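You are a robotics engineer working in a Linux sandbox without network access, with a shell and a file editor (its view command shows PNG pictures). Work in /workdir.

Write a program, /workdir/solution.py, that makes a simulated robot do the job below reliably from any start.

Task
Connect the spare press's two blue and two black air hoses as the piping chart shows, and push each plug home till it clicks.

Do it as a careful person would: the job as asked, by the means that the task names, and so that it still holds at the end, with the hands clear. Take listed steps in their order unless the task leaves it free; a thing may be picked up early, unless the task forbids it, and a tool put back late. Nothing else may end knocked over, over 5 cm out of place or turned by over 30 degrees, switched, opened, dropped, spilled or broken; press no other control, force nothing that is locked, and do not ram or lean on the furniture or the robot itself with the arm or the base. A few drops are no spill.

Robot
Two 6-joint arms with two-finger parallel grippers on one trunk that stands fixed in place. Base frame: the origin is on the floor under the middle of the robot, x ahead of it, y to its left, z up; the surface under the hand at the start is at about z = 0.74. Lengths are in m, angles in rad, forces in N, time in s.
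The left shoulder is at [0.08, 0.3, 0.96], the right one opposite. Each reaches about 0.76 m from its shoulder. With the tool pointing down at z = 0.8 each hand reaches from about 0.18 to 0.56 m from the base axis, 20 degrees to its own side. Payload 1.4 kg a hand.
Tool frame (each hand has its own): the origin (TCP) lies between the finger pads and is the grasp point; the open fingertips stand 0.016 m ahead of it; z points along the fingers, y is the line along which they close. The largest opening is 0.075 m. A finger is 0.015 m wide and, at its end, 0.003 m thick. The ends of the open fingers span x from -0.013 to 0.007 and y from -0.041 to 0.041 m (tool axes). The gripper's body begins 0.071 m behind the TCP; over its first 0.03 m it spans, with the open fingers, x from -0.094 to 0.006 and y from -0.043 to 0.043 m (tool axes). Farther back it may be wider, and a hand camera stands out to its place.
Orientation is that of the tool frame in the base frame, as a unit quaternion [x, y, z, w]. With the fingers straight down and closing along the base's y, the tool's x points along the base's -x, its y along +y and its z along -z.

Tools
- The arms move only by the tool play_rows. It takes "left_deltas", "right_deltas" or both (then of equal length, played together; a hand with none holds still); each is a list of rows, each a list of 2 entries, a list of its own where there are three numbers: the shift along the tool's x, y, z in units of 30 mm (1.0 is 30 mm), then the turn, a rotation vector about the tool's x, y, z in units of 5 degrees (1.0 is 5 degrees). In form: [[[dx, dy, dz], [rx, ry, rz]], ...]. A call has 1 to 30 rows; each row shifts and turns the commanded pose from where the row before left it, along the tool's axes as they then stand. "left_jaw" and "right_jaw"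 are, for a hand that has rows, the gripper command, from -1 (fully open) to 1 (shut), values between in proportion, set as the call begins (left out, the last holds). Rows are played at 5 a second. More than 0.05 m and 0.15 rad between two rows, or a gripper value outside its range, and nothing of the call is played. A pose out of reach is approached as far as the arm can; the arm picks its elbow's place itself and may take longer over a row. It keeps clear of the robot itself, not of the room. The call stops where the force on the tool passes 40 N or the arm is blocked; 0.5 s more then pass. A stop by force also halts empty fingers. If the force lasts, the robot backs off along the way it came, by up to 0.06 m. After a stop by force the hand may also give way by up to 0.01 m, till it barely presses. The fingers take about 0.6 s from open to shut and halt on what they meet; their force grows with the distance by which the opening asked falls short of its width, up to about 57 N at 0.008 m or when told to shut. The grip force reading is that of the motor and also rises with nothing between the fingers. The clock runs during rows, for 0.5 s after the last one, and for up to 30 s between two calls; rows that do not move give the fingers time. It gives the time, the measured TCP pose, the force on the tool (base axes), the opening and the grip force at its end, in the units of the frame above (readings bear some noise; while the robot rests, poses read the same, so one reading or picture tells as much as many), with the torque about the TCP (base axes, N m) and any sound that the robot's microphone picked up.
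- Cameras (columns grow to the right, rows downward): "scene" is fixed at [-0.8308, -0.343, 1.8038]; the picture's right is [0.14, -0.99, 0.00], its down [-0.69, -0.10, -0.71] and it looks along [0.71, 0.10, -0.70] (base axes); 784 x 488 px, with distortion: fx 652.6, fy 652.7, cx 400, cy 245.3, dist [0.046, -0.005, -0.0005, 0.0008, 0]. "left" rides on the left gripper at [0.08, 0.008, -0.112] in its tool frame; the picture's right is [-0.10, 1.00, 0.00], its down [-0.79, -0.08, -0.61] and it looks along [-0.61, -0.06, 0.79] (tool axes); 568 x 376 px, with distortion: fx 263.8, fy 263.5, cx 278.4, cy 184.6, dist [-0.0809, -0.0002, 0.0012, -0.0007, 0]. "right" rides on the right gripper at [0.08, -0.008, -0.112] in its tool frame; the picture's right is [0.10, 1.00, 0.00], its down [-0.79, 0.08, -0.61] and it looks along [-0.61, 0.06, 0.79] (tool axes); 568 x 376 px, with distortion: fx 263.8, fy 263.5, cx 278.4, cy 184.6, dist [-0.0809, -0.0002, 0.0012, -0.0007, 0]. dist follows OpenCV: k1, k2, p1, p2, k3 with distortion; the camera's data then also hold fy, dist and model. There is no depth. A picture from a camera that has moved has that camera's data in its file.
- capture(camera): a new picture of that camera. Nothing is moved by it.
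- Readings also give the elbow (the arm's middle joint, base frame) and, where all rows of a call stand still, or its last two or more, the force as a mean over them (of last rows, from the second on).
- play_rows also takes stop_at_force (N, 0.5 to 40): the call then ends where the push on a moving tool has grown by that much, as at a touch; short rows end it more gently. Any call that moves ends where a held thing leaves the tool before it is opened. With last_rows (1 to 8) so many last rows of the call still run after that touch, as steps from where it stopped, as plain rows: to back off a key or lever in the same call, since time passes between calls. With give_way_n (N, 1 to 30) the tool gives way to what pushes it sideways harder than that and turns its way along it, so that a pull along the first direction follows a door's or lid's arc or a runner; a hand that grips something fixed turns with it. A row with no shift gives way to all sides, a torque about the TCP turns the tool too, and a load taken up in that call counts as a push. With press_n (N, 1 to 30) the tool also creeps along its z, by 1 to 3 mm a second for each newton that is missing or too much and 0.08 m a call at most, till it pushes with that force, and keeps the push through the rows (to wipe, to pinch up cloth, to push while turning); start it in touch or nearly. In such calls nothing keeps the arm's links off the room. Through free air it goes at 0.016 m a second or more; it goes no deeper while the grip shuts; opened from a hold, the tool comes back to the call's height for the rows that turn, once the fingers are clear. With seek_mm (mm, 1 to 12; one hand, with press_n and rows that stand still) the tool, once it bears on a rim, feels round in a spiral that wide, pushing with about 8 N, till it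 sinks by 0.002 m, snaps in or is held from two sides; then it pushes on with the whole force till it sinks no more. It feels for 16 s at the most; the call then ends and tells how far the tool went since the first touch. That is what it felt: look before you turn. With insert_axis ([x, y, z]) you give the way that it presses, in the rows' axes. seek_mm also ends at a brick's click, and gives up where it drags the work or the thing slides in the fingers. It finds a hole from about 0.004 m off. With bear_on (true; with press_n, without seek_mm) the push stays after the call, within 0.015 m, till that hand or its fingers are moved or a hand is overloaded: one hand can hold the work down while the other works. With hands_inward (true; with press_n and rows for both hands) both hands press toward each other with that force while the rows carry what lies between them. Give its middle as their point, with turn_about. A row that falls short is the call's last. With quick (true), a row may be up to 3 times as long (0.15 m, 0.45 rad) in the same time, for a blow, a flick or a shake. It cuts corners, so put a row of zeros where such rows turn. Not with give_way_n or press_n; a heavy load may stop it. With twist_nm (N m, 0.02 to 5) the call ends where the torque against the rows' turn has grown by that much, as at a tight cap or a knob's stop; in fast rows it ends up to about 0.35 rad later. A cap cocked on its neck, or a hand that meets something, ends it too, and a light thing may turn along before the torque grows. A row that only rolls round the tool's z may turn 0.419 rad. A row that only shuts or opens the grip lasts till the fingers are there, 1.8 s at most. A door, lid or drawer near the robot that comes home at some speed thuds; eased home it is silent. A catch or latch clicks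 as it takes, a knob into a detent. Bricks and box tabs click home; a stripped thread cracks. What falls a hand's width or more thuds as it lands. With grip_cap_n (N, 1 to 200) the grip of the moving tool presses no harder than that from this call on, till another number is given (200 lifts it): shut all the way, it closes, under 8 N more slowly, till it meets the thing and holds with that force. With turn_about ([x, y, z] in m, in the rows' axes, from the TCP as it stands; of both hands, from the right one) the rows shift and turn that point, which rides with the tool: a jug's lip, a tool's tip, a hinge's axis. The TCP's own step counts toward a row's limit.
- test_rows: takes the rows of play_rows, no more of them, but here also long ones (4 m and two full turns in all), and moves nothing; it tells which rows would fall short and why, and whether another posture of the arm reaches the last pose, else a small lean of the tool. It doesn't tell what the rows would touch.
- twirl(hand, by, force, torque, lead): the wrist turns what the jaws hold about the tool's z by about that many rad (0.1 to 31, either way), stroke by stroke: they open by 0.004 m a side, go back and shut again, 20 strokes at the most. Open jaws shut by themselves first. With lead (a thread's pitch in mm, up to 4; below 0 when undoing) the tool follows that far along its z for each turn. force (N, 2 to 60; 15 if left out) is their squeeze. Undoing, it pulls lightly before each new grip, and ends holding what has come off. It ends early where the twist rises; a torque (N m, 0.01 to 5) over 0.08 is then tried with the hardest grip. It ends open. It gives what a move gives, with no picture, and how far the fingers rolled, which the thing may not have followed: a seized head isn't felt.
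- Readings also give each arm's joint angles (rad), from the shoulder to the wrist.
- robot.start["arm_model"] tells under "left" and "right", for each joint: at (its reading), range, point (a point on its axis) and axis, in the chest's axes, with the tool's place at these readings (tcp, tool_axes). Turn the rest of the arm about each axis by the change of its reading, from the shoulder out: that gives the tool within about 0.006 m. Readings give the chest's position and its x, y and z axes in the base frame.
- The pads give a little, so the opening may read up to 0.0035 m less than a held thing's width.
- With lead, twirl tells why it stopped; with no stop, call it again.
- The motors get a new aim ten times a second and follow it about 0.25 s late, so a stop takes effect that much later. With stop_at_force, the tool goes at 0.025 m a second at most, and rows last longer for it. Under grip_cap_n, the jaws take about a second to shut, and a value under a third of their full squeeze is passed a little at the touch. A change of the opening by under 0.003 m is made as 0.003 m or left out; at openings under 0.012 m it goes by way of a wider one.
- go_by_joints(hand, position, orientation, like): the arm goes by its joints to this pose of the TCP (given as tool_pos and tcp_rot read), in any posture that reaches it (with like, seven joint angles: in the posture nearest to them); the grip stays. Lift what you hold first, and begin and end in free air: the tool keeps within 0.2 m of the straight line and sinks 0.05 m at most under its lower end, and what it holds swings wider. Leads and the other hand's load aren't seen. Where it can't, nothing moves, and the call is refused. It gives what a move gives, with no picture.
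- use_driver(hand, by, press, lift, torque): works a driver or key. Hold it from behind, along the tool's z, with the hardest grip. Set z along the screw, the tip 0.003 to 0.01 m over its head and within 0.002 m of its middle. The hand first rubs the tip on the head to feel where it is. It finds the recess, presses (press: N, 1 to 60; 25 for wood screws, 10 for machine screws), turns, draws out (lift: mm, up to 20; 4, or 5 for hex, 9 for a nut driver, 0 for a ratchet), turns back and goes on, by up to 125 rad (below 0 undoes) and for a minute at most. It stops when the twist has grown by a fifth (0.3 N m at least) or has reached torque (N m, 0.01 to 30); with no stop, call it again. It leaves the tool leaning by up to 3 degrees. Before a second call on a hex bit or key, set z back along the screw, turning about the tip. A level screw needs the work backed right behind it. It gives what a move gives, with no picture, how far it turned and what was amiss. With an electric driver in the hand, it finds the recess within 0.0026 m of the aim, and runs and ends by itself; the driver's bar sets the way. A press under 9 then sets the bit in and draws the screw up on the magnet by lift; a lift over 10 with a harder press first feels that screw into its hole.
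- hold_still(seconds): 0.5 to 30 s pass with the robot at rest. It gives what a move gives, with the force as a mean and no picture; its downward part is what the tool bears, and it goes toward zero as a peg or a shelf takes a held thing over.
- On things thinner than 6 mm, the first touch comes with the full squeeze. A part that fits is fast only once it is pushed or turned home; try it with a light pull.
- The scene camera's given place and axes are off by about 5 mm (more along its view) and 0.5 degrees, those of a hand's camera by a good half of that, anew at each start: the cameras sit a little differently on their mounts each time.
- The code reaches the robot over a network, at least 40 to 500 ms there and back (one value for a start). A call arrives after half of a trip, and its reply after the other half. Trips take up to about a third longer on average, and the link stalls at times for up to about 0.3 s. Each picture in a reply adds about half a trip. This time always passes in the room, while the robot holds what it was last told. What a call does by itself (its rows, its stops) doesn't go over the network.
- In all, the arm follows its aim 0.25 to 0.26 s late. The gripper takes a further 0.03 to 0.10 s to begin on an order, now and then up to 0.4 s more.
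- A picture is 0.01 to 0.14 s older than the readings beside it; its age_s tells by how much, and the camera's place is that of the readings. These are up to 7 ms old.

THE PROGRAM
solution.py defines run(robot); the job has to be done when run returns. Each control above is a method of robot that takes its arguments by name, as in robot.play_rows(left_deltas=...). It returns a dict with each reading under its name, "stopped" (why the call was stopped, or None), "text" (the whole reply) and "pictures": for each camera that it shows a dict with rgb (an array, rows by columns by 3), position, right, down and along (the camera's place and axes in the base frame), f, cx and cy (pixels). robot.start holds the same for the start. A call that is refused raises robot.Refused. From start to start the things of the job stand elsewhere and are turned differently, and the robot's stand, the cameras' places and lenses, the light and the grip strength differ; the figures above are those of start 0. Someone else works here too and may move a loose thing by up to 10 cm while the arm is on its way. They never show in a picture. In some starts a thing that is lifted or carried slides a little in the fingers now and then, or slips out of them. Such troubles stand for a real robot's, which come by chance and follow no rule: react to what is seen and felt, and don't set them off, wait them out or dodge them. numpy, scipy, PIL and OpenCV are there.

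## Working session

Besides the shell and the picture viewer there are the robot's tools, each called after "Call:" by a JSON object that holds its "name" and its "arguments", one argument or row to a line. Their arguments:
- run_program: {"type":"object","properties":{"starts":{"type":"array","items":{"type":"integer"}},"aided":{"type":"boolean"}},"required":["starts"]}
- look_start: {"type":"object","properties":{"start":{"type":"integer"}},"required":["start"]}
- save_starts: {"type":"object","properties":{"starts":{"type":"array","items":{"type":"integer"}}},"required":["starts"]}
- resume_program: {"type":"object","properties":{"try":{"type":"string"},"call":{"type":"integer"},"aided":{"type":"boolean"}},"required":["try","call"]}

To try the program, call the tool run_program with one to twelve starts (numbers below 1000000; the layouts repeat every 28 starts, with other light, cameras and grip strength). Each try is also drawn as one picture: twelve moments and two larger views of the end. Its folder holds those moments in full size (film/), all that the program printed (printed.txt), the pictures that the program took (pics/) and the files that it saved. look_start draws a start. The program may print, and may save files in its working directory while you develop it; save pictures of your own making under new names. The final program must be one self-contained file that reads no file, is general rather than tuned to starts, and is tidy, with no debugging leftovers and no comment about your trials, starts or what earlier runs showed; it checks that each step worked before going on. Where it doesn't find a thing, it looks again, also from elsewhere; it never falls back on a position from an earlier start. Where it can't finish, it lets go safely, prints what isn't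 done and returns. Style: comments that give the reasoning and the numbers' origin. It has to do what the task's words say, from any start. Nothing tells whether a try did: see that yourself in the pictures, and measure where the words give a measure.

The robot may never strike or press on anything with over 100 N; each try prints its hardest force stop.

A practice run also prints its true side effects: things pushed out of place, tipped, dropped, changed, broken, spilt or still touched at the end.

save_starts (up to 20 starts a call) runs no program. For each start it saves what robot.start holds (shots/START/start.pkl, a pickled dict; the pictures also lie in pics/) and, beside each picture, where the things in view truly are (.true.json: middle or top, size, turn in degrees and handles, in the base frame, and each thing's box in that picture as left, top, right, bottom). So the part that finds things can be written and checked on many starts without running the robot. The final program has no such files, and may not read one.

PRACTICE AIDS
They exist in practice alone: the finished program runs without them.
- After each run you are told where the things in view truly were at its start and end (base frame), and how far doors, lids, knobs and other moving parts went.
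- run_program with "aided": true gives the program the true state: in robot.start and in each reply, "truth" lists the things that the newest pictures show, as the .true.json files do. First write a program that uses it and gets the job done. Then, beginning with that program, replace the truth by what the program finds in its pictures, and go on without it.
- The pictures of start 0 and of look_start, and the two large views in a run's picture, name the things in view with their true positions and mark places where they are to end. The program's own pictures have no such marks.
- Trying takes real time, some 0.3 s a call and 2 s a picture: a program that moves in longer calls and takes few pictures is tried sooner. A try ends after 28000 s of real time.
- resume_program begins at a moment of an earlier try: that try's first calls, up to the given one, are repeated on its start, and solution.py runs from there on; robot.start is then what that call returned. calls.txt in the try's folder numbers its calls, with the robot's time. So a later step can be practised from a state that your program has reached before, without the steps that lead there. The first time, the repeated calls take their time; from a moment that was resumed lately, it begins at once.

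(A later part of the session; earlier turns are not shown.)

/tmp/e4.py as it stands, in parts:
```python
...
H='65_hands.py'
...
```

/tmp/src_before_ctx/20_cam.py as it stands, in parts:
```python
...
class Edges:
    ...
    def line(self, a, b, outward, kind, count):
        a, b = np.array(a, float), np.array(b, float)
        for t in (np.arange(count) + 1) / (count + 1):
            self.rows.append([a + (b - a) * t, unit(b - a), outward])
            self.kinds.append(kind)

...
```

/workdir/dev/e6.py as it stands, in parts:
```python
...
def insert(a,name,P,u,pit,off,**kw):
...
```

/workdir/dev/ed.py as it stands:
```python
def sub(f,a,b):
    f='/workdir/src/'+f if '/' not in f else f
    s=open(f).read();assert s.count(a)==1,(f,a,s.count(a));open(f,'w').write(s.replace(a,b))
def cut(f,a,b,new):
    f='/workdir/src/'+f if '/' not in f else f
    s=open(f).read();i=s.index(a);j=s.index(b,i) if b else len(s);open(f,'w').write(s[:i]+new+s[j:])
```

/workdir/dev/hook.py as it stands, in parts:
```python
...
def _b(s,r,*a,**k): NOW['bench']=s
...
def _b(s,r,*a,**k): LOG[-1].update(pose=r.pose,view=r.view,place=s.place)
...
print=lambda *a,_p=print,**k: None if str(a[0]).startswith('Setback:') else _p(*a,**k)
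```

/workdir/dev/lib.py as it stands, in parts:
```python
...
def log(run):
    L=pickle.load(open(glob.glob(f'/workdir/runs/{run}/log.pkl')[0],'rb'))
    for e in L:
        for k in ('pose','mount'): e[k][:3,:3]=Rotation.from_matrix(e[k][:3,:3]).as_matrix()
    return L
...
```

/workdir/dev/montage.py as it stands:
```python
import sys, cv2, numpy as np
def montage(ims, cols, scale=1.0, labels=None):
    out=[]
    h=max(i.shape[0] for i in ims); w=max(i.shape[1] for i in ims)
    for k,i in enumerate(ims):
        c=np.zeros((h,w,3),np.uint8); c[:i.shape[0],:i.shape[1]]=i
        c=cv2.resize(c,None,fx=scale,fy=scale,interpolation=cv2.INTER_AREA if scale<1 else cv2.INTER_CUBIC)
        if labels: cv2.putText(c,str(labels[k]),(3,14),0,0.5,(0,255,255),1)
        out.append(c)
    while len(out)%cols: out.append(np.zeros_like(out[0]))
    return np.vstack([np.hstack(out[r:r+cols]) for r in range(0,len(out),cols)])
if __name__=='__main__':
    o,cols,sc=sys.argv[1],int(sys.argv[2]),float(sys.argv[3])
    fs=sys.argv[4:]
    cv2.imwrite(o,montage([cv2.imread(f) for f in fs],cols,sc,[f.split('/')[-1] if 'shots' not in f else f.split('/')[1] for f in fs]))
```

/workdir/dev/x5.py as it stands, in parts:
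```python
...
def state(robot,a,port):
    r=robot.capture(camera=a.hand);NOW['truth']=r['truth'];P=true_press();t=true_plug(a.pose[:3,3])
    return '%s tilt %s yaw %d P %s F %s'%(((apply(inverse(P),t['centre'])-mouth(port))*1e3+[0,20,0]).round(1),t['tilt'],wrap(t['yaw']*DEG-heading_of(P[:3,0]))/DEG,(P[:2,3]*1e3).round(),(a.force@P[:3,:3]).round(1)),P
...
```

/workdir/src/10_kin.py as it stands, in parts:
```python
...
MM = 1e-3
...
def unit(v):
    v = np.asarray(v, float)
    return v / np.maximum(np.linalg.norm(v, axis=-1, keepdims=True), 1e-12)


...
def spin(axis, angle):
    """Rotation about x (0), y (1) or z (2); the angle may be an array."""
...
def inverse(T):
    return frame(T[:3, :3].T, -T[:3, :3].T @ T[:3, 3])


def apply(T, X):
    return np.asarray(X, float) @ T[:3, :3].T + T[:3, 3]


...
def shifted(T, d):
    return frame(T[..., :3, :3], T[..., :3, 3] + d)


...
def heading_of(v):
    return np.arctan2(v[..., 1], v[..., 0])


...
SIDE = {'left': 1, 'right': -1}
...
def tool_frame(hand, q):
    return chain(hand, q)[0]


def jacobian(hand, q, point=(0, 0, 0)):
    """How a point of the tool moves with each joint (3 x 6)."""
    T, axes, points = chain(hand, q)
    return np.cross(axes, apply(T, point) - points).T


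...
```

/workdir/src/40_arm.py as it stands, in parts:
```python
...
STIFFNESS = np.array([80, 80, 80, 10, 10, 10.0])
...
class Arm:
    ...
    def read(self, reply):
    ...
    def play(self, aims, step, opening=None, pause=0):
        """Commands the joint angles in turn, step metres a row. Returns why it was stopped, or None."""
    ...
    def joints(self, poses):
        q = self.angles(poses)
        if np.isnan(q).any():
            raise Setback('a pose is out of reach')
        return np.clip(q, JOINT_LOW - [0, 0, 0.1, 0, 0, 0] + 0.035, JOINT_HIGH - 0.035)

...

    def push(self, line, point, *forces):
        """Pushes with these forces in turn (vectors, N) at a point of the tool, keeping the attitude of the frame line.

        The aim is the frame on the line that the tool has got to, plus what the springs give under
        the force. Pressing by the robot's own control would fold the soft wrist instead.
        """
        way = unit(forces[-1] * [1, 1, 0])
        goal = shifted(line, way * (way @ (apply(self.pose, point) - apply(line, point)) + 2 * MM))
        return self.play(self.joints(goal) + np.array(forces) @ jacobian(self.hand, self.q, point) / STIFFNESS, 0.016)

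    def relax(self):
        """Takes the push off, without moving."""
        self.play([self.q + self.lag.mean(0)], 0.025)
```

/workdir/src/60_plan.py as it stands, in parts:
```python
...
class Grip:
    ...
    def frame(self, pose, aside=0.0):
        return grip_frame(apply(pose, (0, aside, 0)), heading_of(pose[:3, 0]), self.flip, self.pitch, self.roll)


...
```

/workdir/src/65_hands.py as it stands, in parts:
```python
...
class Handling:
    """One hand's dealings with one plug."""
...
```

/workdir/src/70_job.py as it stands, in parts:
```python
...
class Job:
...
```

```bash
cd /workdir; cat src/70_job.py; cat dev/hook.py; cat dev/build.sh dev/v.sh dev/ed.py
```

```text
# ---------------------------------------------------------------- the job

# The piping chart: each hose's colour, its port on a cylinder and its port on the valve.
HOSES = (('black', 'LEFT B', '3'), ('black', 'RIGHT B', '4'), ('blue', 'LEFT A', '1'), ('blue', 'RIGHT A', '2'))
COLOUR_OF = {port: colour for colour, *ports in HOSES for port in ports}
MOST_SETBACKS, MOST_MOVES = 12, 20  # a job without trouble takes 2 to 6 moves
MOST_SHIFT = 0.04  # the press may be moved by 5 cm, and seating the plugs may add a little


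def viewpoint(hand, place, height=0.96, turn=0.0, pitch=0.0):
    """A tool frame from which the camera has the place on the table above the fingers in its picture."""
    x, y = place[:2] - arm_base(hand)[:2]
    return from_polar(hand, np.array([np.clip(np.arctan2(y, x), -2.3, 2.3), np.clip(np.hypot(x, y) - 0.02, 0.24, 0.43),
                                      height, turn, pitch, 0.0]))


class Job:
    def __init__(self, robot):
        self.bench = Bench(robot)
        self.last_end = {}  # for each colour, the end of the press toward which a hose was moved last
        self.moves = dict.fromkeys(PORT_U, 0)  # how often a plug has been laid ready for each port
        self.calibrated = False
        self.setbacks = dict.fromkeys(COLOURS, 0)
        self.stale = None  # the points of the table that want a new look; None for all

    def calibrate_cameras(self):
        for arm in self.bench.arms.values():
            arm.mount, _ = fit_mount(arm.look(), arm.given_mount)

    def find_press(self):
        bench = self.bench
        for bearing in (None, -30, 40, 0, 75, -55):
            for hand, arm in bench.arms.items():
                if bearing is not None:
                    bench.use(hand)
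                    bench.travel(arm, from_polar(hand, np.array([bearing * DEG * SIDE[hand], 0.25, 0.99, 0, 0, 0])), 0.02)
                if bench.look(arm, search=True).view is not None:
                    return
        raise Setback('the press is nowhere to be seen')

    def calibrate_arms(self):
        bench = self.bench
        for hand in sorted(SIDE, key=lambda hand: np.linalg.norm(bench.place[:2] - arm_base(hand)[:2])):
            if np.linalg.norm(bench.place[:2] - arm_base(hand)[:2]) < 0.62:
                arm = bench.use(hand)
                for u, height, turn, pitch in ((-0.1, 0.95, 0, 0), (0, 0.92, 30, 10), (0.1, 0.95, 0, 0), (0, 0.92, -30, 0)):
                    bench.travel(arm, viewpoint(hand, apply(bench.press, (u, -0.03, 0)), height, turn * DEG, pitch * DEG), 0.02)
                    bench.look(arm, search=True)
        bench.chart = bench.press

    def zone(self, us, vs):
        """Points that cover that part of the table, in the press's frame."""
        u, v = np.meshgrid(np.arange(min(us), max(us) + MM, 0.025), np.arange(min(vs), max(vs) + MM, 0.025))
        X = apply(self.bench.press, np.c_[u.ravel(), v.ravel(), np.full(u.size, LYING_Z - TABLE)])
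        return X[self.bench.room(X) > 0]

    def scan(self, X):
        """Looks at the points from above, each time from where most of the rest shows."""
        bench, views = self.bench, []
        for hand, arm in bench.arms.items():
            poses = from_polar(hand, np.array([(SIDE[hand] * bearing * DEG, distance, 0.96, turn * DEG, 0, 0) for bearing in range(-60, 136, 15)
                                               for distance in (0.23, 0.3, 0.37, 0.44) for turn in (-60, 0, 60)]))
            for pose in poses[(bench.clearance(hand, poses, 0.02) > 0.04) & (poses[:, 1, 3] * SIDE[hand] > -0.05)]:
                camera = pose @ arm.mount
                # A plug has to show as a whole.
                shown = np.linalg.norm(X - camera[:3, 3], axis=1) < 0.45
                for d in patch((-20, 20), (-20, 20)):
                    shown &= bench.in_sight(arm.shot, X + d, camera)
                views.append((arm, pose, shown))
        rest = np.ones(len(X), bool)
        while True:
            arm, pose, shown = max(views, key=lambda view: (view[2] & rest).mean() / (1 + np.linalg.norm(view[0].pose[:3, 3] - view[1][:3, 3])))
            if (shown & rest).mean() <= 0.015:
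                return
            bench.travel(bench.use(arm.hand), pose, 0.02)
            bench.look(arm)
            rest &= ~shown

    def choose(self, plugs, port, direct, anchor):
        """The best way to bring one of the plugs nearer to the port: a grip, and where to lay it, or None to seat it."""
        bench, options, grips = self.bench, [], []
        ways, side = seaters(bench, port) if direct else {}, np.sign(PORT_U[port])
        for plug in plugs:
            path, bend = bench.trace(plug)
            # Once this plug is seated, the other has to lie beyond the press's end, where the hand has room.
            # It does if the hose bends that way and is drawn in from there. Each move in vain makes that count less.
            u, v, _ = apply(inverse(bench.press), path[-1]) - mouth(port) + [0, LEG, 0]
            fuss = 0 if anchor else np.clip(9 - 1.5 * self.moves[port], 0, 6)
            inward, inside = fuss * (bend == side), fuss * rescale(np.arctan2(side * u, v), 42 * DEG, 24 * DEG)
            if not any(np.linalg.norm(other.place - path[-1]) < 0.04 for other in bench.loose if other.colour == plug.colour):
                inside = fuss  # the other plug is out of sight
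            for grip, cost in grips_for(bench, plug):
                grips.append((cost + 0.5 * inward, grip, bend))
                if (grip.hand, grip.pitch) in ways and not grip.flip and not grip.roll:
                    options.append((cost + ways[grip.hand, grip.pitch] + max(inward, inside), grip, None))
        if not options or min(option[0] for option in options) > REGRIP:
            best = {(grip.hand, grip.flip, bend): (cost, grip) for cost, grip, bend in sorted(grips, key=lambda item: -item[0])}
            spots = {bend: Spots(bench, bend, anchor) for _, _, bend in best}
            for (_, _, bend), (cost, grip) in best.items():
                spot, more = spots[bend].best(grip, port)
                options.append((cost + more, grip, spot))
        if not options or not np.isfinite(min(option[0] for option in options)):
            raise Setback('no plug can be taken')
        return min(options, key=lambda option: option[0])[1:]

    def bring(self, plugs, port, direct=False, anchor=None):
        """Moves one of the plugs toward the port, and with direct into it, if that suits. anchor holds its other end."""
        bench = self.bench
        grip, spot = self.choose(plugs, port, direct, anchor)
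        handling, before = Handling(bench, grip), grip.plug.place
        try:
            handling.take()
            if spot is None:
                handling.seat(port)
            else:
                self.moves[port] += 1
                handling.lay(spot, anchor is None)
        except Setback:
            bench.failed.append(grip)
            handling.give_up(anchor)
            raise
        X = self.zone((-0.56, 0.56), (-0.4, 0.16))
        after = apply(bench.press, mouth(port)) if spot is None else spot[:3, 3]
        self.stale = X[(np.linalg.norm(X - before, axis=1) < 0.17) | (np.linalg.norm(X - after, axis=1) < 0.3)]

    def room_wanted(self):
        """How far each end of the press should go back for the hand to fit between the ports and the platform."""
        bench, start = self.bench, self.bench.place
        ports = [port for port in PORT_U if port not in bench.plugged]
        best = -np.inf, None
        for left, right in sorted(np.ndindex(9, 9), key=lambda steps: sum(steps) + max(steps)):
            left, right = 0.006 * left, 0.006 * right
            moved = bench.chart @ frame(spin(2, (right - left) / 0.36), (0, (left + right) / 2, 0))
            if left + right > 2 * MOST_SHIFT:
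                continue
            bench.place = np.r_[moved[:2, 3], heading_of(moved[:3, 0])]
            room = min(max(seat_room(bench, hand, port, SEAT_PITCHES[1]) for hand in SIDE) for port in ports)
            best = max(best, (room, (left, right)))
            if room > 0.011:
                break
        bench.place = start
        return best[1]

    def shove(self, port, distance):
        """Slides one end of the press back, with the side of the shut fingers against that port's fitting."""
        bench, way, options = self.bench, self.bench.press[:3, 1], []
        for hand in SIDE:
            for facing in (1, -1):
                point = np.array([-3, 4.5 * facing, 6]) * MM
                for pitch in (0.0, 12 * DEG, -8 * DEG):
                    R = attitude(heading_of(facing * bench.press[:3, 0]), pitch)
                    line = frame(R, apply(bench.press, mouth(port)) - R @ point)
                    q = bench.arms[hand].angles(shifted(line, distance * way))
                    room = bench.clearance(hand, shifted(line, np.outer([-0.012], way)), SHUT, port)[0]
                    if room > 0.002 and joint_room(q) > 0:
                        aim = q + jacobian(hand, q, point).T @ way * 24 / STIFFNESS
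                        options.append((min(room, 0.012) * 40 + min(joint_room(aim), 0.4) - abs(pitch), hand, line, point))
        if not options:
            raise Setback('the press cannot be reached')
        _, hand, line, point = max(options, key=lambda option: option[0])
        arm, near = bench.use(hand), -0.009 * way
        bench.travel(arm, shifted(line, near + 0.06 * UP), SHUT)
        before = bench.press
        bench.look(arm)
        line = bench.press @ inverse(before) @ line
        arm.follow([shifted(line, near + z * UP) for z in (0.03, 0.012)], 0.012)
        arm.settle(shifted(line, near), 1.5 * MM)
        arm.follow([line], 0.012, free=False)
        for force in (4, 9, 13):
            arm.push(line, point, force * way)
        start = last = way @ apply(arm.pose, point)
        for _ in range(40):  # the force eases off as the press moves, or it would run on
            arm.push(line, point, force * way)
            now = way @ apply(arm.pose, point)
            if now - start > distance + 0.3 * MM * (force - 13) or force > 26:
                break
            force, last = force + 0.9 - 0.11 * (now - last) / MM - 0.4 * (now - start > 4 * MM), now
        arm.relax()
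        arm.follow([shifted(arm.pose, -0.012 * way), shifted(arm.pose, -0.012 * way + 0.05 * UP)], 0.012, free=False)
        bench.press_slid(port, max(now - start, 0))
        self.look_at_press(arm, PORT_U[port] / 2)

    def look_at_press(self, arm, u=0.0):
        bench = self.bench
        for turn in (0, 30, -30):
            bench.travel(arm, viewpoint(arm.hand, apply(bench.press, (u, -0.03, 0)), 0.95, turn * DEG), 0.02)
            if bench.look(arm, search=True).view is not None:
                return
        raise Setback('the press is out of sight')

    def make_room(self):
        bench, wanted = self.bench, np.array(self.room_wanted())
        for _ in range(8):
            now = inverse(bench.chart) @ bench.press
            short = wanted - apply(now, [(-0.18, 0, 0), (0.18, 0, 0)])[:, 1]
            room = min(max(seat_room(bench, hand, port, SEAT_PITCHES[1]) for hand in SIDE) for port in PORT_U)
            spare = MOST_SHIFT - np.linalg.norm(now[:2, 3])
            if room > 0.009 or short.max() < 0.003 or spare < 0.004:
                return
            self.shove(('LEFT A', 'RIGHT A')[short.argmax()], min(short.max() + 0.004, 0.03, spare / 0.5))

    def across(self, plug):
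        return apply(inverse(self.bench.press), plug.place)[0]

    def separate(self, colour, plugs):
        """Works toward having one hose of the colour at each end of the press. Returns False if that is so.

        There is then no doubt which plugs belong together, and no hose has to be dragged past the ports.
        """
        ports = {np.sign(PORT_U[outer]): outer for kind, outer, _ in HOSES if kind == colour}
        ends = {side: [plug for plug in plugs if side * self.across(plug) > 0] for side in ports}
        full = max(ports, key=lambda side: (len(ends[side]), side != self.last_end.get(colour)))
        many, few = ends[full], ends[-full]
        gap, a, b = min(((np.linalg.norm(a.place - b.place), a, b) for a in many for b in few),
                        key=lambda pair: pair[0], default=(np.inf, None, None))
        if not few:
            chosen, end = many, -full
        elif len(many) > 2:
            chosen, end = few + [min(many, key=lambda plug: np.linalg.norm(plug.bend - b.bend))], -full
        elif gap < (0.2 if len(plugs) == 4 else 0.3):
            chosen, end = ([a], full) if abs(self.across(a)) < abs(self.across(b)) else (few, -full)
        else:
            return False
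        self.last_end[colour] = end
        self.bring(chosen, ports[end])
        return True

    def step(self, colour):
        """Does the next thing that is wanted for the hoses of that colour."""
        bench = self.bench
        plugs = [plug for plug in bench.loose if plug.colour == colour]
        hoses = [ports for kind, *ports in HOSES if kind == colour and not bench.plugged.issuperset(ports)]
        # A hose that is begun comes first, and then the one that was moved last, as it lies on top.
        ports = min(hoses, key=lambda ports: (bench.plugged.isdisjoint(ports), np.sign(PORT_U[ports[0]]) != self.last_end.get(colour)))
        # The outer port comes first, so that the other plug trails on the open table beyond the press's end.
        port, other = sorted(ports, key=lambda port: port in bench.plugged)
        if other in bench.plugged:
            bend = apply(bench.press, mouth(other) - [0, LEG, 0])
            mates = [plug for plug in plugs if np.linalg.norm(plug.bend - bend) < 0.24]
            self.bring(sorted(mates, key=lambda plug: np.linalg.norm(plug.bend - bend))[:1], port, True, other)
        elif len(hoses) == 1:
            self.bring(plugs, port, True)
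        elif not self.separate(colour, plugs):
            self.bring([plug for plug in plugs if self.across(plug) * PORT_U[port] > 0], port, True)

    def inspect(self):
        """Looks the ports over, and takes up again any that twice shows empty and never plugged."""
        bench, empty = self.bench, dict.fromkeys(self.bench.plugged, 0)
        for u, turn in ((-0.09, 0), (0.09, 0), (-0.14, 30), (0.14, -30), (0, 0)):
            if not empty:
                return
            place = apply(bench.press, (u, -0.06, 0))
            arm = bench.use(min(SIDE, key=lambda hand: np.linalg.norm(place - arm_base(hand))))
            bench.travel(arm, viewpoint(arm.hand, place, 0.95, turn * DEG), 0.02)
            shot = bench.look(arm)
            for port in list(empty):
                verdict = shows_plug(shot, port, COLOUR_OF[port])
                empty[port] += verdict is not None
                if verdict:
                    del empty[port]
        bench.plugged -= {port for port, count in empty.items() if count > 1}

    def prepare(self):
        if not self.calibrated:
            self.calibrate_cameras()
            self.find_press()
            self.calibrate_arms()
            self.calibrated = True
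        self.make_room()

    def work(self):
        """Goes on from a fresh look after each setback, till the job is done or there is no hope of it."""
        bench, prepared = self.bench, False
        while sum(self.setbacks.values()) < MOST_SETBACKS and sum(self.moves.values()) < MOST_MOVES:
            # Black comes first, as its ports lie between the blue ones; but a colour that gives trouble waits.
            wanted = {COLOUR_OF[port] for port in PORT_U if port not in bench.plugged}
            colour = min(wanted or COLOURS, key=lambda colour: (self.setbacks[colour] // 5, colour != 'black'))
            try:
                if not prepared:
                    self.prepare()
                    prepared = True
                if wanted:
                    self.scan(self.zone((-0.52, 0.52), (-0.36, 0.12)) if self.stale is None else self.stale)
                    self.step(colour)
                else:
                    self.inspect()
                    if len(bench.plugged) == len(PORT_U):
                        return
                    raise Setback('a plug has come out')
            except Setback as why:
                print(f'Setback: {why}')
                self.setbacks[colour] += 1
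                self.stale = None

    def finish(self):
        for arm in self.bench.arms.values():
            try:
                self.bench.park(arm)
            except Setback as why:
                print(f'The {arm.hand} arm could not be parked: {why}')
        missing = [f'{colour} plug in port {port}' for port, colour in COLOUR_OF.items() if port not in self.bench.plugged]
        print('Not done: ' + ', '.join(missing) if missing else 'All eight plugs have clicked home.')


def run(robot):
    job = Job(robot)
    job.work()
    job.finish()


# ================= development only
import pickle as _pk, traceback as _tb, time as _time, sys as _sys
np.set_printoptions(precision=4,suppress=True,linewidth=200)
LOG=[];NOW={'n':0,'truth':None};_OUT=open('log.txt','w')
def say(*a): print('[%d]'%NOW['n'],*[np.round(x,4) if isinstance(x,(float,np.floating)) else x for x in a],file=_OUT,flush=True)
class Tap:
    def __init__(s,r): s._r=r;s.start=r.start;s.Refused=r.Refused
    def __getattr__(s,k):
        f=getattr(s._r,k)
        def g(**a):
            r=f(**a);NOW['n']+=1
            if k=='capture': NOW['truth']=r.get('truth');NOW['pic']=r['pictures'][a['camera']]
            else:
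                x=[l for l in r['text'].split('\n') if not l.startswith(('left_','right_','chest','time','stops so')) and 'allow a turn' not in l and 'was blocked' not in l]
                if x: say('   >',[l[:150] for l in x])
            return r
        return g
_look=Arm.look
def _logged(arm):
    sh=_look(arm);b=NOW['bench']
    LOG.append(dict(n=NOW['n'],hand=arm.hand,pic={k:v for k,v in NOW['pic'].items() if k!='rgb'},png=cv2.imencode('.png',NOW['pic']['rgb'])[1],pose=sh.pose,view=None,opening=sh.opening,mount=arm.mount,q=arm.q,error=arm.error,place=b.place,truth=NOW['truth'],tool=arm.pose,plugged=set(b.plugged),held=arm.held))
    return sh
Arm.look=_logged
def _wrap(cls,name,before=None,after=None):
    f=getattr(cls,name)
    def g(s,*a,**k):
        if before: before(s,*a,**k)
        r=f(s,*a,**k)
        if after: after(s,r,*a,**k)
        return r
    setattr(cls,name,g)
def _b(s,r,*a,**k): NOW['bench']=s
_wrap(Bench,'__init__',after=_b)
def _b(s,r,*a,**k): LOG[-1].update(pose=r.pose,view=r.view,place=s.place)
_wrap(Bench,'look',after=_b)
def _dir(t):
    y=(t['yaw']-90)*DEG;s=np.sin(t['tilt']*DEG);d=np.array([np.cos(y)*s,np.sin(y)*s,-np.cos(t['tilt']*DEG)]);return d*np.sign(d@NOW['bench'].press[:3,1])
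def uvh(T): b=NOW['bench'];u,v,z=apply(inverse(b.press),T[:3,3])*1e3;return '(%d,%d,%d)'%(u,v,wrap(heading_of(T[:3,0])-b.place[2]-np.pi/2)/DEG)
def loose(): return ' '.join(p.colour[2]+uvh(p.pose)+'%.1f'%p.crowding for p in NOW['bench'].loose)
def true_plug(c):
    T=[t for t in NOW['truth'] or [] if 'plug' in t['name']]
    return min(T,key=lambda t:np.linalg.norm(t['centre']-c)) if T else None
def true_press():
    T=[t for t in NOW['truth'] or [] if t['name']=='spare press']
    return frame(spin(2,T[0]['yaw']*DEG),[*T[0]['centre'][:2],.74]) if T else None
def _b(s,r,port,*a,**k):
    t=true_plug((s.arm.pose@s.arm.held)[:3,3]);P=true_press();x=''
    if t and P is not None: x=' true %s dir %s press %s'%(((apply(inverse(P),t['centre']+.02*_dir(t))-mouth(port))*1e3).round(1),(_dir(t)@P[:3,:3]/DEG)[::2].round(),(P[:2,3]*1e3).round())
    say('  tip',(r[0]*1e3).round(1),((inverse(r[1])@s.arm.pose@s.arm.held)[:3,0]/DEG)[::2].round(),'' if LOG[-1]['view'] is not None else 'NOVIEW',x)
_wrap(Handling,'depth',after=_b)
def _a(s): g=s.grip;say('take',g.plug.colour,uvh(g.plug.pose),g.hand,'flip',g.flip,'pitch %d roll %d'%(round(g.pitch/DEG),round(g.roll/DEG)),'crowd %.2f'%g.plug.crowding)
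def _b(s,r):
    a=s.arm;t=true_plug((a.pose@a.held)[:3,3])
    say(' held',(a.held[:3,3]*1e3).round(1),'tilt %.1f'%(np.arcsin((a.pose@a.held)[2,0])/DEG),'true',t and (t['tilt']-90,t['centre'][2]),'w',a.opening,'bias',(s.bias[:3,3]*1e3).round(1),'faces',np.array(s.grip.plug.faces)*1e3,'crowd %.2f'%s.grip.plug.crowding)
_wrap(Handling,'take',_a,_b)
_wrap(Handling,'lay',lambda s,spot,*a,**k:say('lay',uvh(spot),a))
_wrap(Handling,'seat',lambda s,port:say('seat',port))
_wrap(Handling,'touch_down',after=lambda s,r,goal:(not r or abs(s.arm.pose[2,3]-goal[2,3])>.003) and say('  touch',r,((s.arm.pose[:3,3]-goal[:3,3])*1e3).round(1)))
def _a(s,*a): s._h=s.arm.held
def _b(s,r,*a):
    if s._h is not s.arm.held: say('  SLID',(untwist(inverse(s._h)@s.arm.held)/np.repeat([DEG,MM],3)).round(1))
_wrap(Handling,'check_hold',_a,_b)
def _b(s,r,line,point,force,*a): NOW['F']=np.linalg.norm(force[:2]);NOW.setdefault('pushes',[]).append('%.0f:%.1f%s'%(NOW['F'],1e3*unit(force*[1,1,0])@(apply(s.pose,point)-apply(line,point)),('/%.0f'%(1e3*(apply(s.pose,point)-apply(line,point))[2]))+('B' if r else '')))
_wrap(Arm,'push',after=_b)
_wrap(Arm,'relax',lambda s:NOW.get('pushes') and say('  pushes',*NOW.pop('pushes')))
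_wrap(Job,'scan',after=lambda s,r,*a,**k:say('scan',loose()))
def save(): _pk.dump(LOG,open('log.pkl','wb'))
VERB=False
def _b(s,r,poses,*a,**k):
    if VERB: say('    follow',((s.pose[:3,3]-poses[-1][:3,3])*1e3).round(1),'dq',((s.q-s.joints(poses)[-1])*1e3).round(),'turn',((s.joints(poses)[-1]-s._q)*1e3).round(),'lag',(s.lag*1e3).round().ravel().astype(int))
def _a(s,*a,**k): s._q=s.q
_wrap(Arm,'follow',_a,_b)
def _b(s,r,port,d):
    b=s.bench;P=true_press();say('shoved',port,d,'F',NOW.get('F'),'moved',(untwist(inverse(b.chart)@b.press)/np.repeat([DEG,MM],3))[2:5].round(1),'err',None if P is None else ((b.press-P)[:2,3]*1e3).round(1),'room',[round(1e3*max(seat_room(b,h,p,SEAT_PITCHES[1]) for h in SIDE)) for p in PORT_U])
_wrap(Job,'shove',after=_b)
_wrap(Job,'room_wanted',after=lambda s,r:say('room wanted',r))
_si=Setback.__init__
def _b(s,why): _si(s,why);say('SETBACK',why,[f.name for f in _tb.extract_stack()[-7:-1] if f.name!='g'],'openings',[a.opening for a in NOW['bench'].arms.values()])
Setback.__init__=_b
def _b(s,r,plugs,port,*a): say('choose',port,a,'of',len(plugs),'bend',s.bench.trace(r[0].plug)[1])
_wrap(Job,'choose',after=_b)
def _b(s,r,line,way): a=s.arm;t=apply(a.held,(TIP,0,0));say('  fed',((apply(a.pose,t)-apply(line,t))@s.bench.press[:3,:3]*1e3).round(1))
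_wrap(Handling,'feed',after=_b)
def run(robot):
    robot=Tap(robot);j=Job(robot);t0=_time.process_time()
    try: j.work();j.finish()
    except Exception: _tb.print_exc(file=_sys.stdout,limit=-3)
    b=j.bench;print('cpu %d'%(_time.process_time()-t0),'moves',sum(j.moves.values()),'shift',(untwist(inverse(b.chart)@b.press)/np.repeat([DEG,MM],3))[2:5].round());save()
print=lambda *a,_p=print,**k: None if str(a[0]).startswith('Setback:') else _p(*a,**k)
cd /workdir; cat src/*.py dev/hook.py $1 > solution.py; python3 -m pyflakes solution.py 2>/dev/null | grep -v redefinition | head; python3 -c "compile(open('solution.py').read(),'s','exec')"
# v.sh RUN [from [to]]: short view of a log
awk -F'[][]' -v a=${2:-0} -v b=${3:-99999} '$2>=a && $2<=b' /workdir/runs/$1/log.txt | grep -v "  fed\|choose\|  tip\|heard: snap" | sed 's/ w 0.01.*crowd/ crowd/; s/openings.*//' | cut -c1-${W:-190}
def sub(f,a,b):
    f='/workdir/src/'+f if '/' not in f else f
    s=open(f).read();assert s.count(a)==1,(f,a,s.count(a));open(f,'w').write(s.replace(a,b))
def cut(f,a,b,new):
    f='/workdir/src/'+f if '/' not in f else f
    s=open(f).read();i=s.index(a);j=s.index(b,i) if b else len(s);open(f,'w').write(s[:i]+new+s[j:])
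```

```bash
cd /workdir; cat dev/x4.py | head -50; echo ------; cat dev/x7.py; echo -----; grep -a -n "seat \|pushes" runs/039_start24/log.txt | cut -c1-260 | head -20
```

```text
def mkarm(robot,hand):
    r=robot.capture(camera=hand);st=dict(robot.start);st.update(r);st['pictures']={hand:r['pictures'][hand]}
    class R:
        start=st;Refused=robot.Refused
        def __getattr__(s,k): return getattr(robot,k)
    return Arm(R(),hand)
def rows_for(frames):
    out=[]
    for A,B in zip(frames,frames[1:]):
        r=untwist(inverse(A)@B);out.append([(r[3:]/.03).tolist(),(r[:3]/(5*DEG)).tolist()])
    return out

def tru(robot,a,port):
    r=robot.capture(camera=a.hand);NOW['truth']=r['truth'];P=true_press();t=true_plug(a.pose[:3,3])
    return '%s dir %s press %s'%(((apply(inverse(P),t['centre']+.02*_dir(t))-mouth(port))*1e3).round(1),(_dir(t)@P[:3,:3]/DEG)[::2].round(),(P[:2,3]*1e3).round()),P
def ramps(robot,hand,port,seq,pt=(-.028,0,.017)):
    a=mkarm(robot,hand);s,P=tru(robot,a,port);print(s);q0=a.q.copy();T0=tool_frame(hand,q0);a.take_hold()
    way=unit(-T0[:3,0]*[1,1,0]);J=jacobian(hand,q0,pt)
    for F,down,n in seq:
        aim=lambda k:tool_frame(hand,q0+J.T@(way*F-UP*down)*k/STIFFNESS)
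        r=robot.play_rows(**{hand+'_deltas':rows_for([a.aim]+[aim(k) for k in np.linspace(0,1,n+1)[1:]])});a.read(r)
        a.aim=tool_frame(hand,a.q) if r['stopped'] else aim(1)
        d=apply(tool_frame(hand,a.q),pt)-apply(T0,pt)
        print(F,down,(r['stopped'] or '')[:17],'SNAP'*('snap' in r['text']),'dq',((a.q-q0)*1e3).round(),'fwd %.1f up %.1f'%(1e3*way@d,1e3*d[2]),tru(robot,a,port)[0])
        if 'snap' in r['text']: break
        a.take_hold()
------

def run(robot):
    robot=Tap(robot);j=Job(robot);j.prepare();b=j.bench;port='2';way=b.press[:3,1];arm=b.use('left')
    point=np.array([-3,4.5,6])*MM;R=attitude(heading_of(b.press[:3,0]),0.)
    point=np.array([-15,0,8])*MM;R=attitude(heading_of(b.press[:3,1]),12*DEG)
    line=frame(R,apply(b.press,mouth(port))-R@point);near=-.012*way
    b.travel(arm,shifted(line,near+.06*UP),SHUT);before=b.press;b.look(arm);line=b.press@inverse(before)@line
    arm.follow([shifted(line,near+z*UP) for z in (.03,.012)],.012);arm.settle(shifted(line,near),MM);arm.follow([shifted(line,.003*way)],.012,free=False)
    arm.push(line,point,3*way);q0=arm.q.copy();J=jacobian('left',q0,point)
    aim=lambda F:q0+F*(way-.1*UP)@J/STIFFNESS
    pos=lambda:1e3*way@(apply(tool_frame('left',arm.q),point)-apply(tool_frame('left',q0),point))
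    print('mm/N',np.linalg.norm((tool_frame('left',aim(10))-tool_frame('left',aim(0)))[:3,3])*100)
    for F0,F1,step,hold in [(0,20,.008,0),(0,20,.016,0),(0,20,.03,0),(0,20,.048,0),(0,20,.048,4),(0,8,.016,0),(0,8,.016,8),(8,20,.016,0),(8,20,.048,0),(8,20,.048,4),(13,20,.016,0),(13,20,.016,4),(13,20,.016,10),(13,20,.048,4),(13,20,.048,10),(17,20,.016,10),(20,20,.016,10),(20,13,.016,4),(20,0,.016,0)]:
        arm.play([aim(0)],.03)
        for F in np.arange(0,F0+.1,F0/max(F0//2,1) or 1)[1:]:
            if arm.play([aim(F)],.03): print('pre B',F)
        p0=pos();r=arm.play([aim(F1)],step,pause=hold)
        print(F0,F1,step,hold,(r or '')[:18],'%.1f -> %.1f'%(p0,pos()),'F %.1f'%(arm.force@way))
-----
18:[185] seat RIGHT B
42:[248]   pushes 4:1.8/1 8:5.2/2 13:7.4/2 17:6.9/-0 18:7.7/-1 20:15.8/-0 17:19.6/-3 18:17.6/-5B 20:17.5/-5B 17:4.9/1B 18:4.8/1B 20:4.9/0B 17:4.6/-6B 18:4.9/-6B 20:4.8/-6B
50:[307] seat RIGHT B
62:[341]   pushes 4:4.2/1 8:6.9/2 13:10.2/2 17:7.3/0 18:8.0/0 20:12.7/-0
67:[375] seat 4
82:[416]   pushes 4:5.4/0 8:7.6/0 13:10.3/1 17:11.8/0 18:12.1/-0 20:12.1/-0 21:17.3/-1
87:[451] seat LEFT B
101:[487]   pushes 4:4.1/-1 8:6.4/-1 13:9.8/-0 17:11.4/-1 18:12.1/-1 20:12.6/-1 21:16.5/-1
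106:[521] seat 3
132:[608]   pushes 4:3.6/-1 8:6.3/-1 13:9.8/-1 17:10.9/-2 18:11.4/-3 20:11.7/-3 21:11.8/-3 23:12.4/-3 24:12.4/-3 17:11.5/-5 18:11.9/-5 20:11.9/-5 21:12.0/-5 23:12.2/-5 24:12.5/-5 17:11.4/-1 18:11.8/-1 20:11.9/-1 21:11.9/-1 23:12.0/-1 24:12.0/-1 17:11.9/-6 18:1
140:[661] seat 3
150:[692]   pushes 4:3.1/3 8:4.9/3 13:6.8/3
163:[731]   pushes 4:2.1/-0 8:5.0/0 13:7.5/0 17:10.5/-1 18:11.5/-1 20:11.9/-1 21:15.9/-1
182:[905] seat LEFT A
192:[960] seat LEFT A
202:[1017] seat LEFT A
212:[1073] seat LEFT A
222:[1128] seat LEFT A
232:[1187] seat LEFT A
242:[1246] seat LEFT A
```

```bash
cd /workdir; awk -F'[][]' '$2>=500 && $2<=575' runs/039_start24/log.txt | cut -c1-170; ls shots | head -40 | tr '\n' ' '; cat dev/lib.py | head -40
```

```text
[501] scan u(319,-365,165)0.5 u(280,-350,161)0.5 u(147,-257,148)0.4 u(127,-254,159)0.8 a(-278,-150,51)0.0
[501] choose 3 (True, 'LEFT B') of 1 bend -1
[501] take black (-278,-150,51) left flip 0 pitch 12 roll 0 crowd 0.00
[521]  held [-5.7  0.3 11.7] tilt -1.6 true (0, 0.788) w 0.0123 bias [ 0.2 -0.  -0.2] faces [ 15. -15.] crowd 0.00
[521] seat 3
[524]   tip [  0.1 -15.5  50.9] [ 0. -0.]   true [ -0.3 -17.6  51.6] dir [4. 2.] press [519.  29.]
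[526]   tip [ -1.1 -14.8  25.6] [0. 0.]   true [  0.3 -15.7  26.9] dir [4. 3.] press [519.  29.]
[528]   tip [  0.7 -13.7   0.1] [-0.  0.]   true [  1.7 -14.1   1.9] dir [4. 3.] press [519.  29.]
[532]   tip [-2.6 -6.9 -3.8] [ 0. -0.]   true [-1.9 -6.9 -2.4] dir [3. 2.] press [519.  29.]
[536]   tip [-0.5 -5.6 -1.1] [ 0. -0.]   true [ 0.3 -6.5  0.6] dir [3. 2.] press [519.  29.]
[540]   tip [-2.3 -4.5 -1. ] [ 0. -0.]   true [-2.3 -4.7  0.6] dir [3. 2.] press [519.  29.]
[547]   fed [-0.9  1.3 -1.6]
[549]   tip [-0.3  1.9 -1.5] [ 0. -0.]   true [0.9 0.7 0.9] dir [5. 3.] press [519.  29.]
[552]   tip [-0.2  4.9 -1.3] [0. 0.]   true [1.  3.8 1.3] dir [6. 4.] press [519.  29.]
[553]   tip [-0.2  5.  -1.3] [0. 0.]   true [1.  3.8 1.3] dir [6. 4.] press [519.  29.]
[555]   tip [-0.3  5.  -1.4] [0. 0.]   true [1.3 4.8 1.3] dir [6. 4.] press [519.  29.]
[557]   tip [-0.2  5.  -1.3] [0. 0.]   true [1.  3.8 1.3] dir [6. 4.] press [519.  29.]
[559]   tip [-0.2  4.8 -1.3] [0. 0.]   true [1.  3.8 1.3] dir [6. 4.] press [519.  29.]
[567]   tip [-0.2  6.5 -1.3] [1. 0.]   true [0.9 6.  1.3] dir [7. 4.] press [519.  29.]
[569]   tip [-0.2  6.5 -1.3] [ 1. -0.]   true [0.9 6.  1.3] dir [7. 4.] press [519.  29.]
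[571]   tip [-0.2  6.4 -1.3] [ 1. -0.]   true [0.9 6.  1.3] dir [7. 4.] press [519.  29.]
[573]   tip [-0.2  5.6 -1.4] [ 1. -0.]   true [1.3 4.8 1.3] dir [6. 4.] press [519.  29.]
0 1 10 11 12 13 14 15 16 17 18 19 2 20 21 22 23 24 25 26 27 3 4 5 6 7 8 9 # loads all parts of the program into one namespace for offline work
import glob,pickle,sys,json,time
sys.path.insert(0,'/workdir/dev')
for _f in sorted(glob.glob('/workdir/src/*.py')): exec(compile(open(_f).read(),_f,'exec'))
from montage import montage
np.set_printoptions(precision=4,suppress=True,linewidth=200)
def start(s): return pickle.load(open(f'/workdir/shots/{s}/start.pkl','rb'))
def truth(s):
    out=[]
    for c in ('scene','left','right'):
        for t in json.load(open(f'/workdir/shots/{s}/pics/000_{c}.true.json'))['things']:
            if not any(t['name']==o['name'] and t['centre']==o['centre'] for o in out): out.append(t)
    return out
def find(tr,name): return [t for t in tr if t['name']==name]
def pressT(t): return frame(spin(2,t['yaw']*DEG),[t['centre'][0],t['centre'][1],.74])
def plugdir(t): y=(t['yaw']-90)*DEG;s=np.sin(t['tilt']*DEG);return np.array([np.cos(y)*s,np.sin(y)*s,-np.cos(t["tilt"]*DEG)])
def readT(r,h): return frame(Rotation.from_quat(r[h+'_tcp_rot']).as_matrix(),r[h+'_tool_pos'])
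def camT(p): return frame(np.array([p['right'],p['down'],p['along']]).T,p['position'])
def dots(im,uv,s,col=(0,0,255),r=10):
    for u in (np.asarray(uv).reshape(-1,2)+.5)*s-.5:
        if np.isfinite(u).all() and np.abs(u).max()<1e4: cv2.circle(im,tuple((u*8).round().astype(int)),r,col,-1,cv2.LINE_AA,3)
    return im
def big(rgb,s,g=.8): return cv2.resize((255*(rgb[:,:,::-1]/255.)**g).astype(np.uint8),None,fx=s,fy=s,interpolation=cv2.INTER_CUBIC)
def log(run):
    L=pickle.load(open(glob.glob(f'/workdir/runs/{run}/log.pkl')[0],'rb'))
    for e in L:
        for k in ('pose','mount'): e[k][:3,:3]=Rotation.from_matrix(e[k][:3,:3]).as_matrix()
    return L
def shot_of(e,pose=None):
    sh=Shot(dict(e['pic'],rgb=cv2.imdecode(e['png'],1)),e['pose'] if pose is None else pose,e['opening']);sh.mask_hand(e['mount']);sh.view=e['view'];sh.maps=materials(sh);return sh

def draw_ground(b,tr=None,sc=1,crop=True):
    g=b.ground;im=np.dstack([g['blue']*255+g['seen']*40,g['table']*110+g['seen']*40+g['blue']*120,g['black']*200+g['seen']*40]).clip(0,255).astype(np.uint8)
    def poly(X,c): cv2.polylines(im,[np.c_[cells_of(X)][:,::-1].astype(np.int32)],True,c,1)
    for lo,hi in PRESS_BOXES[:1]: poly(apply(b.press,[(lo[0],lo[1],0),(hi[0],lo[1],0),(hi[0],hi[1],0),(lo[0],hi[1],0)]),(255,255,255))
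    lo,hi=PLATFORM;poly(np.array([(lo[0],lo[1],0),(hi[0],lo[1],0),(hi[0],hi[1],0),(lo[0],hi[1],0)]),(0,255,255))
    for p in b.loose: poly(apply(p.pose,patch((-20,),(-6,6)).tolist()+[(.025,0,0)]),(255,255,255))
    if not crop: return im
    return cv2.resize(im[::-1,::-1][50:-80,60:-60],None,fx=sc,fy=sc,interpolation=cv2.INTER_AREA)
class FakeRobot:
```

```bash
cd /workdir; cat > dev/mkstate.py <<'E'
# mkstate.py RUN:n ... -> dev/state.py with the program's state at those looks
import sys;sys.path.insert(0,'/workdir/dev')
from lib import *
out={}
for a in sys.argv[1:]:
    run,n=a.split(':');L=log(run);e=[x for x in L if x['n']<=int(n)][-1];s=int(run.split('start')[1])
    first={h:[x for x in L if x['hand']==h][0] for h in SIDE}
    last={h:[x for x in L if x['hand']==h and x['n']<=int(n)][-1] for h in SIDE}
    out[a]=dict(hand=e['hand'],q=e['q'].tolist(),place=e['place'].tolist(),chart=[x for x in L if x['place'] is not None][5]['place'].tolist(),plugged=sorted(e['plugged']),held=None if e['held'] is None else e['held'].tolist(),
      arms={h:dict(first=first[h]['q'].tolist(),mount=last[h]['mount'].tolist(),error=last[h]['error'].tolist()) for h in SIDE})
open('/workdir/dev/state.py','w').write('STATES='+repr(out)+'''
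def restore(robot):
    st=dict(robot.start);pics={}
    for h in SIDE: r=robot.capture(camera=h);st.update(r);pics[h]=r['pictures'][h]
    st['pictures']=pics;robot.start=st;j=Job(robot);b=j.bench
    key=min(STATES,key=lambda k:np.abs(b.arms[STATES[k]['hand']].q-STATES[k]['q']).max());S=STATES[key];print(key)
    for h,a in b.arms.items():
        for k,v in S['arms'][h].items(): setattr(a,k,np.array(v))
    b.place=np.array(S['chart']);b.chart=b.home=b.press;b.place=np.array(S['place']);b.plugged=set(S['plugged']);b.spread*=0.02;j.calibrated=True
    arm=b.arms[S['hand']];H=None
    if S['held'] is not None:
        arm.held=np.array(S['held']);H=Handling.__new__(Handling);H.bench,H.arm,H.bias=b,arm,np.eye(4)
    return j,H
''')
E
for r in 039_start4 039_start20 039_start18 039_start11 039_start14; do echo $r; grep -a "seat \|pushes\|fed\|snap" runs/$r/log.txt | cut -c1-130 | grep -a -B3 pushes | grep -av '^--' | head -24; done
```

```text
039_start4
[172] seat RIGHT B
[193]   fed [ 2.1 -0.3 -0.9]
[239]    > ['heard: snap']
[239]   pushes 4:1.1/-0 8:3.5/1 13:5.4/1 17:3.8/-1 18:4.0/-1 20:4.2/-1 21:4.4/-1 17:8.1/-2 18:8.4/-2 20:8.4/-2 21:8.5/-2 17:8.7/2 
[272] seat 4
[296]   fed [ 1.5 -2.5 -1.2]
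[301]   pushes 4:6.2/1 8:8.2/1 13:9.8/1
[359] seat 4
[385]   fed [ 0.9  1.7 -0.3]
[394]    > ['heard: snap']
[394]   pushes 4:3.5/0 8:6.3/0 13:9.6/-0 17:7.2/0 18:7.6/0 20:11.6/-0
[428] seat LEFT B
[453]   fed [-0.2  1.9 -0.2]
[463]    > ['heard: snap']
[463]   pushes 4:3.9/0 8:6.4/1 13:9.4/1 17:6.9/-0 18:7.3/-1 20:7.3/-1 21:11.5/-0
[496] seat 3
[522]   fed [ 0.1  1.1 -0.8]
[538]    > ['heard: snap']
[538]   pushes 4:3.5/0 8:5.9/1 13:9.6/1 17:10.6/-1 18:11.6/-2 20:15.2/-2
[752] seat LEFT A
[774]   fed [-0.6  0.1 -2.3]
[827]   pushes 4:2.4/-1 8:4.8/-0 13:8.2/1 17:9.1/-0 18:9.6/-1 20:9.9/-1 21:10.0/-1 17:2.1/-2B 18:2.3/-2B 20:2.3/-3B 21:2.6/-3B 17:
[985] seat LEFT A
[1039] seat LEFT A
039_start20
[41]   pushes 4:1.2/-0 9:2.6/0 13:4.0/0 13:4.2/0 14:4.4/0 15:4.5/0 16:4.7/0 17:5.0/0 17:5.4/0 18:5.6/0 19:5.8/0 20:6.2/0 21:6.5/0 
[69]   pushes 4:1.1/0 9:2.6/0 13:3.6/0 13:3.7/0 14:3.8/0 15:4.1/0 16:4.4/1 17:4.8/1 17:5.0/1 18:5.2/1 19:5.4/1 20:5.6/1 21:5.8/1 2
[101]   pushes 4:1.0/0 9:2.9/0 13:25.9/3 13:26.2/2 14:26.4/2 15:26.9/2 16:27.1/2 16:27.4/2 17:31.5/3 17:40.8/3 17:41.2/3 17:41.4/3
[202] seat RIGHT B
[256] seat RIGHT B
[279]   fed [-0.7  1.4 -1.2]
[284]   pushes 4:3.6/-0 8:6.4/0 13:9.0/0
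[338] seat RIGHT B
[357]   fed [-0.1  1.9 -1.1]
[398]   pushes 4:3.8/-0 8:6.0/0 13:8.7/1 17:6.9/1B 18:12.4/2 17:6.9/-1 18:6.9/-1 20:7.1/-1 17:11.8/1 18:11.9/1 20:12.0/1 17:6.6/-4
[451] seat RIGHT B
[471]   fed [-0.8  2.9 -1.1]
[486]    > ['heard: snap']
[486]   pushes 4:5.2/-0 8:7.9/0 13:11.8/1 17:12.6/0 18:17.2/-0
[519] seat 4
[535]   fed [0.2 1.8 0. ]
[548]    > ['heard: snap']
[548]   pushes 4:4.8/1 8:7.6/1 13:10.6/1 17:6.9/0B 18:11.4/1 20:15.7/0
[594] seat LEFT B
[610]   fed [ 0.7  2.9 -0.4]
[663]   pushes 4:4.9/0 8:7.4/1 13:6.4/0B 17:6.9/-1B 18:7.2/-1B 20:7.8/-1B 21:7.7/-1B 17:6.6/-2B 18:6.9/-2B 20:7.1/-2B 21:7.8/-2B 1
[720] seat LEFT B
[740]   fed [ 0.3  2.4 -0.4]
[793]   pushes 4:4.6/-0 8:7.2/0 13:6.9/0B 17:7.2/-1B 18:7.6/-1B 20:7.6/-1B 21:11.8/0 17:7.8/-2B 18:12.0/-1 20:12.1/-1 21:12.1/-1 1
039_start18
[23]   pushes 4:2.0/0 9:3.4/0 13:25.1/2 13:55.7/3
[620] seat LEFT A
[636]   fed [0.5 3.4 0.1]
[652]    > ['heard: snap']
[652]   pushes 4:4.8/-0 8:6.5/0 13:9.6/1 17:10.1/-1 18:11.0/-1 20:40.9/2
[680] seat 1
[704]   fed [-0.4  1.5 -0.9]
[733]    > ['heard: snap']
[733]   pushes 4:3.9/-1 8:6.6/-0 13:10.0/0 17:10.4/-1 18:11.0/-2 20:11.0/-2 21:11.1/-2 23:11.1/-2 24:8.6/-2B 17:6.8/2B 18:10.8/3 2
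[767] seat RIGHT A
[783]   fed [-1.2  3.5 -1.2]
[788]   pushes 4:10.0/-0 8:11.4/-0 13:27.4/6
039_start11
[42]   pushes 4:0.8/1 9:2.5/1 13:3.9/1 13:4.1/1 14:4.3/1 15:4.5/1 16:4.9/1 16:5.0/1 17:5.6/1 18:6.3/1 19:8.9/2 19:12.1/2 19:25.4/4
[69]   pushes 4:1.0/1 9:2.7/1 13:3.9/1 13:4.1/1 14:4.4/1 15:4.5/1 16:4.8/1 17:5.2/1 17:6.3/1 18:7.7/2 19:20.6/3 18:21.0/3 18:27.4/
[251] seat RIGHT B
[267]   fed [-1.   0.4 -2.1]
[283]    > ['heard: snap']
[283]   pushes 4:2.2/-1 8:4.8/-1 13:9.0/-0 17:10.2/0 18:11.2/-1 20:15.4/-1
[370] seat 4
[388]   fed [ 0.1  1.4 -0.2]
[425]    > ['heard: snap']
[425]   pushes 4:4.3/0 8:6.6/-0 13:9.6/0 17:7.5/-0B 18:11.7/0 20:12.5/-0 21:8.9/-0B 23:9.7/0B 24:9.7/1B 17:6.3/0B 18:6.2/0B 20:6.1
[715] seat LEFT A
[730]   fed [-0.1  1.8  0.3]
[739]    > ['heard: snap']
[739]   pushes 4:4.5/0 8:6.9/0 13:10.4/1 17:5.4/-0 18:5.5/-0 20:9.9/-0
039_start14
[35]   pushes 4:0.8/0 9:1.4/-0 13:2.1/0 13:2.2/0 14:2.3/0 15:2.5/-0 16:2.8/-0 17:4.8/0 17:6.2/1 18:9.6/1 18:26.3/3 16:26.8/2 17:29
[58]   pushes 4:1.3/-0 9:2.5/-0 13:3.6/-1 13:3.7/-1 14:3.9/-1 15:4.1/-1 16:4.3/-1 17:5.1/-0 17:6.7/-0 18:9.8/0 18:15.3/2 18:25.9/3
[285] seat RIGHT B
[300]   fed [-0.3  1.6 -0. ]
[309]    > ['heard: snap']
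[309]   pushes 4:3.5/0 8:5.4/0 13:8.4/0 17:5.8/0 18:6.0/0 20:10.3/0
[343] seat 4
[401] seat 4
[423]   fed [ 0.2 -4.8  0.5]
[471]   pushes 4:-0.0/1 8:12.2/4 13:14.6/3 17:11.0/2B 18:15.3/2 20:15.5/2 21:11.7/2B 23:12.4/3B 24:12.0/5B 17:16.2/3 18:16.4/1 20:
[635] seat LEFT A
[656]   fed [-0.1 -2.1  0.8]
[698]    > ['heard: snap']
[698]   pushes 4:-0.6/1 8:2.7/1 13:5.0/1 17:2.0/-0 18:2.1/-0 20:2.3/-0 21:9.0/-0 17:6.5/-1 18:6.8/-1 20:10.2/-1 17:6.5/2 18:7.1/0 
[754] seat 1
[777]   fed [0.9 1.3 0.2]
[792]    > ['heard: snap']
[792]   pushes 4:3.6/1 8:6.5/1 13:10.0/1 17:10.3/2 18:15.1/1
[978] seat 4
[1034] seat 4
[1059]   fed [ 1.8 -2.  -1. ]
[1064]   pushes 4:2.5/-0 8:3.7/0 13:5.5/1
[1080]   fed [0.2 1.4 0.6]
[1089]    > ['heard: snap']
```

```bash
cd /workdir; cat > /tmp/e.py <<'E'
exec(open('/workdir/dev/ed.py').read())
cut('40_arm.py','    def push(','    def relax(','''    def push(self, line, point, force, nods=(0,)):
        """Pushes with that force (a vector, N) at a point of the tool, keeping the attitude of the frame line.

        The aim is the frame on the line that the tool has got to, plus what the springs give under
        the force. Pressing by the robot's own control would fold the soft wrist instead. While it
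        pushes, the tool tips up or down about the point by each of the nods in turn.
        """
        way = unit(force * [1, 1, 0])
        goal = shifted(line, way * (way @ (apply(self.pose, point) - apply(line, point)) + 2 * MM))
        pivot = frame(spin(2, heading_of(way)), apply(goal, point))
        q = self.joints(pivot @ frame(spin(1, np.array(nods, float)), np.zeros(3)) @ inverse(pivot) @ goal)
        give = force @ jacobian(self.hand, self.q, point) / STIFFNESS
        aims = list(q + give)
        # A call that ends 0.1 m short of its aim counts as blocked and drops the push, so it ends with less.
        beyond = np.linalg.norm((tool_frame(self.hand, aims[-1]) - tool_frame(self.hand, self.q))[:3, 3])
        if beyond > 0.08:
            aims += aims[-1:] * 3 + [q[-1] + give * 0.08 / beyond]
        return self.play(aims, 0.016)

''')
sub('/workdir/dev/hook.py',"def _b(s,r,line,point,force,*a):","def _b(s,r,line,point,force,*a,**k):")
E
python3 /tmp/e.py; for a in "4 750 775" "20 594 611" "20 338 358" "24 185 225"; do set -- $a; awk -F'[][]' -v a=$2 -v b=$3 '$2>=a && $2<=b' runs/039_start$1/log.txt | grep -a -B1 fed | cut -c1-150; done
```

```text
[771]   tip [ 0.1 -3.3 -0.9] [-0. -0.]   true [ 1.3 -4.2  0.2] dir [4. 1.] press [506.  43.]
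[774]   fed [-0.6  0.1 -2.3]
[605]   tip [ 0.3 -5.2  0.1] [-0.  0.]   true [-0.3 -5.5  2.6] dir [1. 2.] press [ 325. -481.]
[610]   fed [ 0.7  2.9 -0.4]
[353]   tip [-0.2 -4.2  0.2] [0. 0.]   true [ 0.4 -7.4  4.6] dir [2. 2.] press [ 325. -481.]
[357]   fed [-0.1  1.9 -1.1]
[196]   tip [ 0.2 -6.  -0.6] [ 0. -0.]   true [-0.9 -6.4  1.2] dir [0. 1.] press [506.  30.]
[199]   fed [ 0.2 -0.3  0.1]
```

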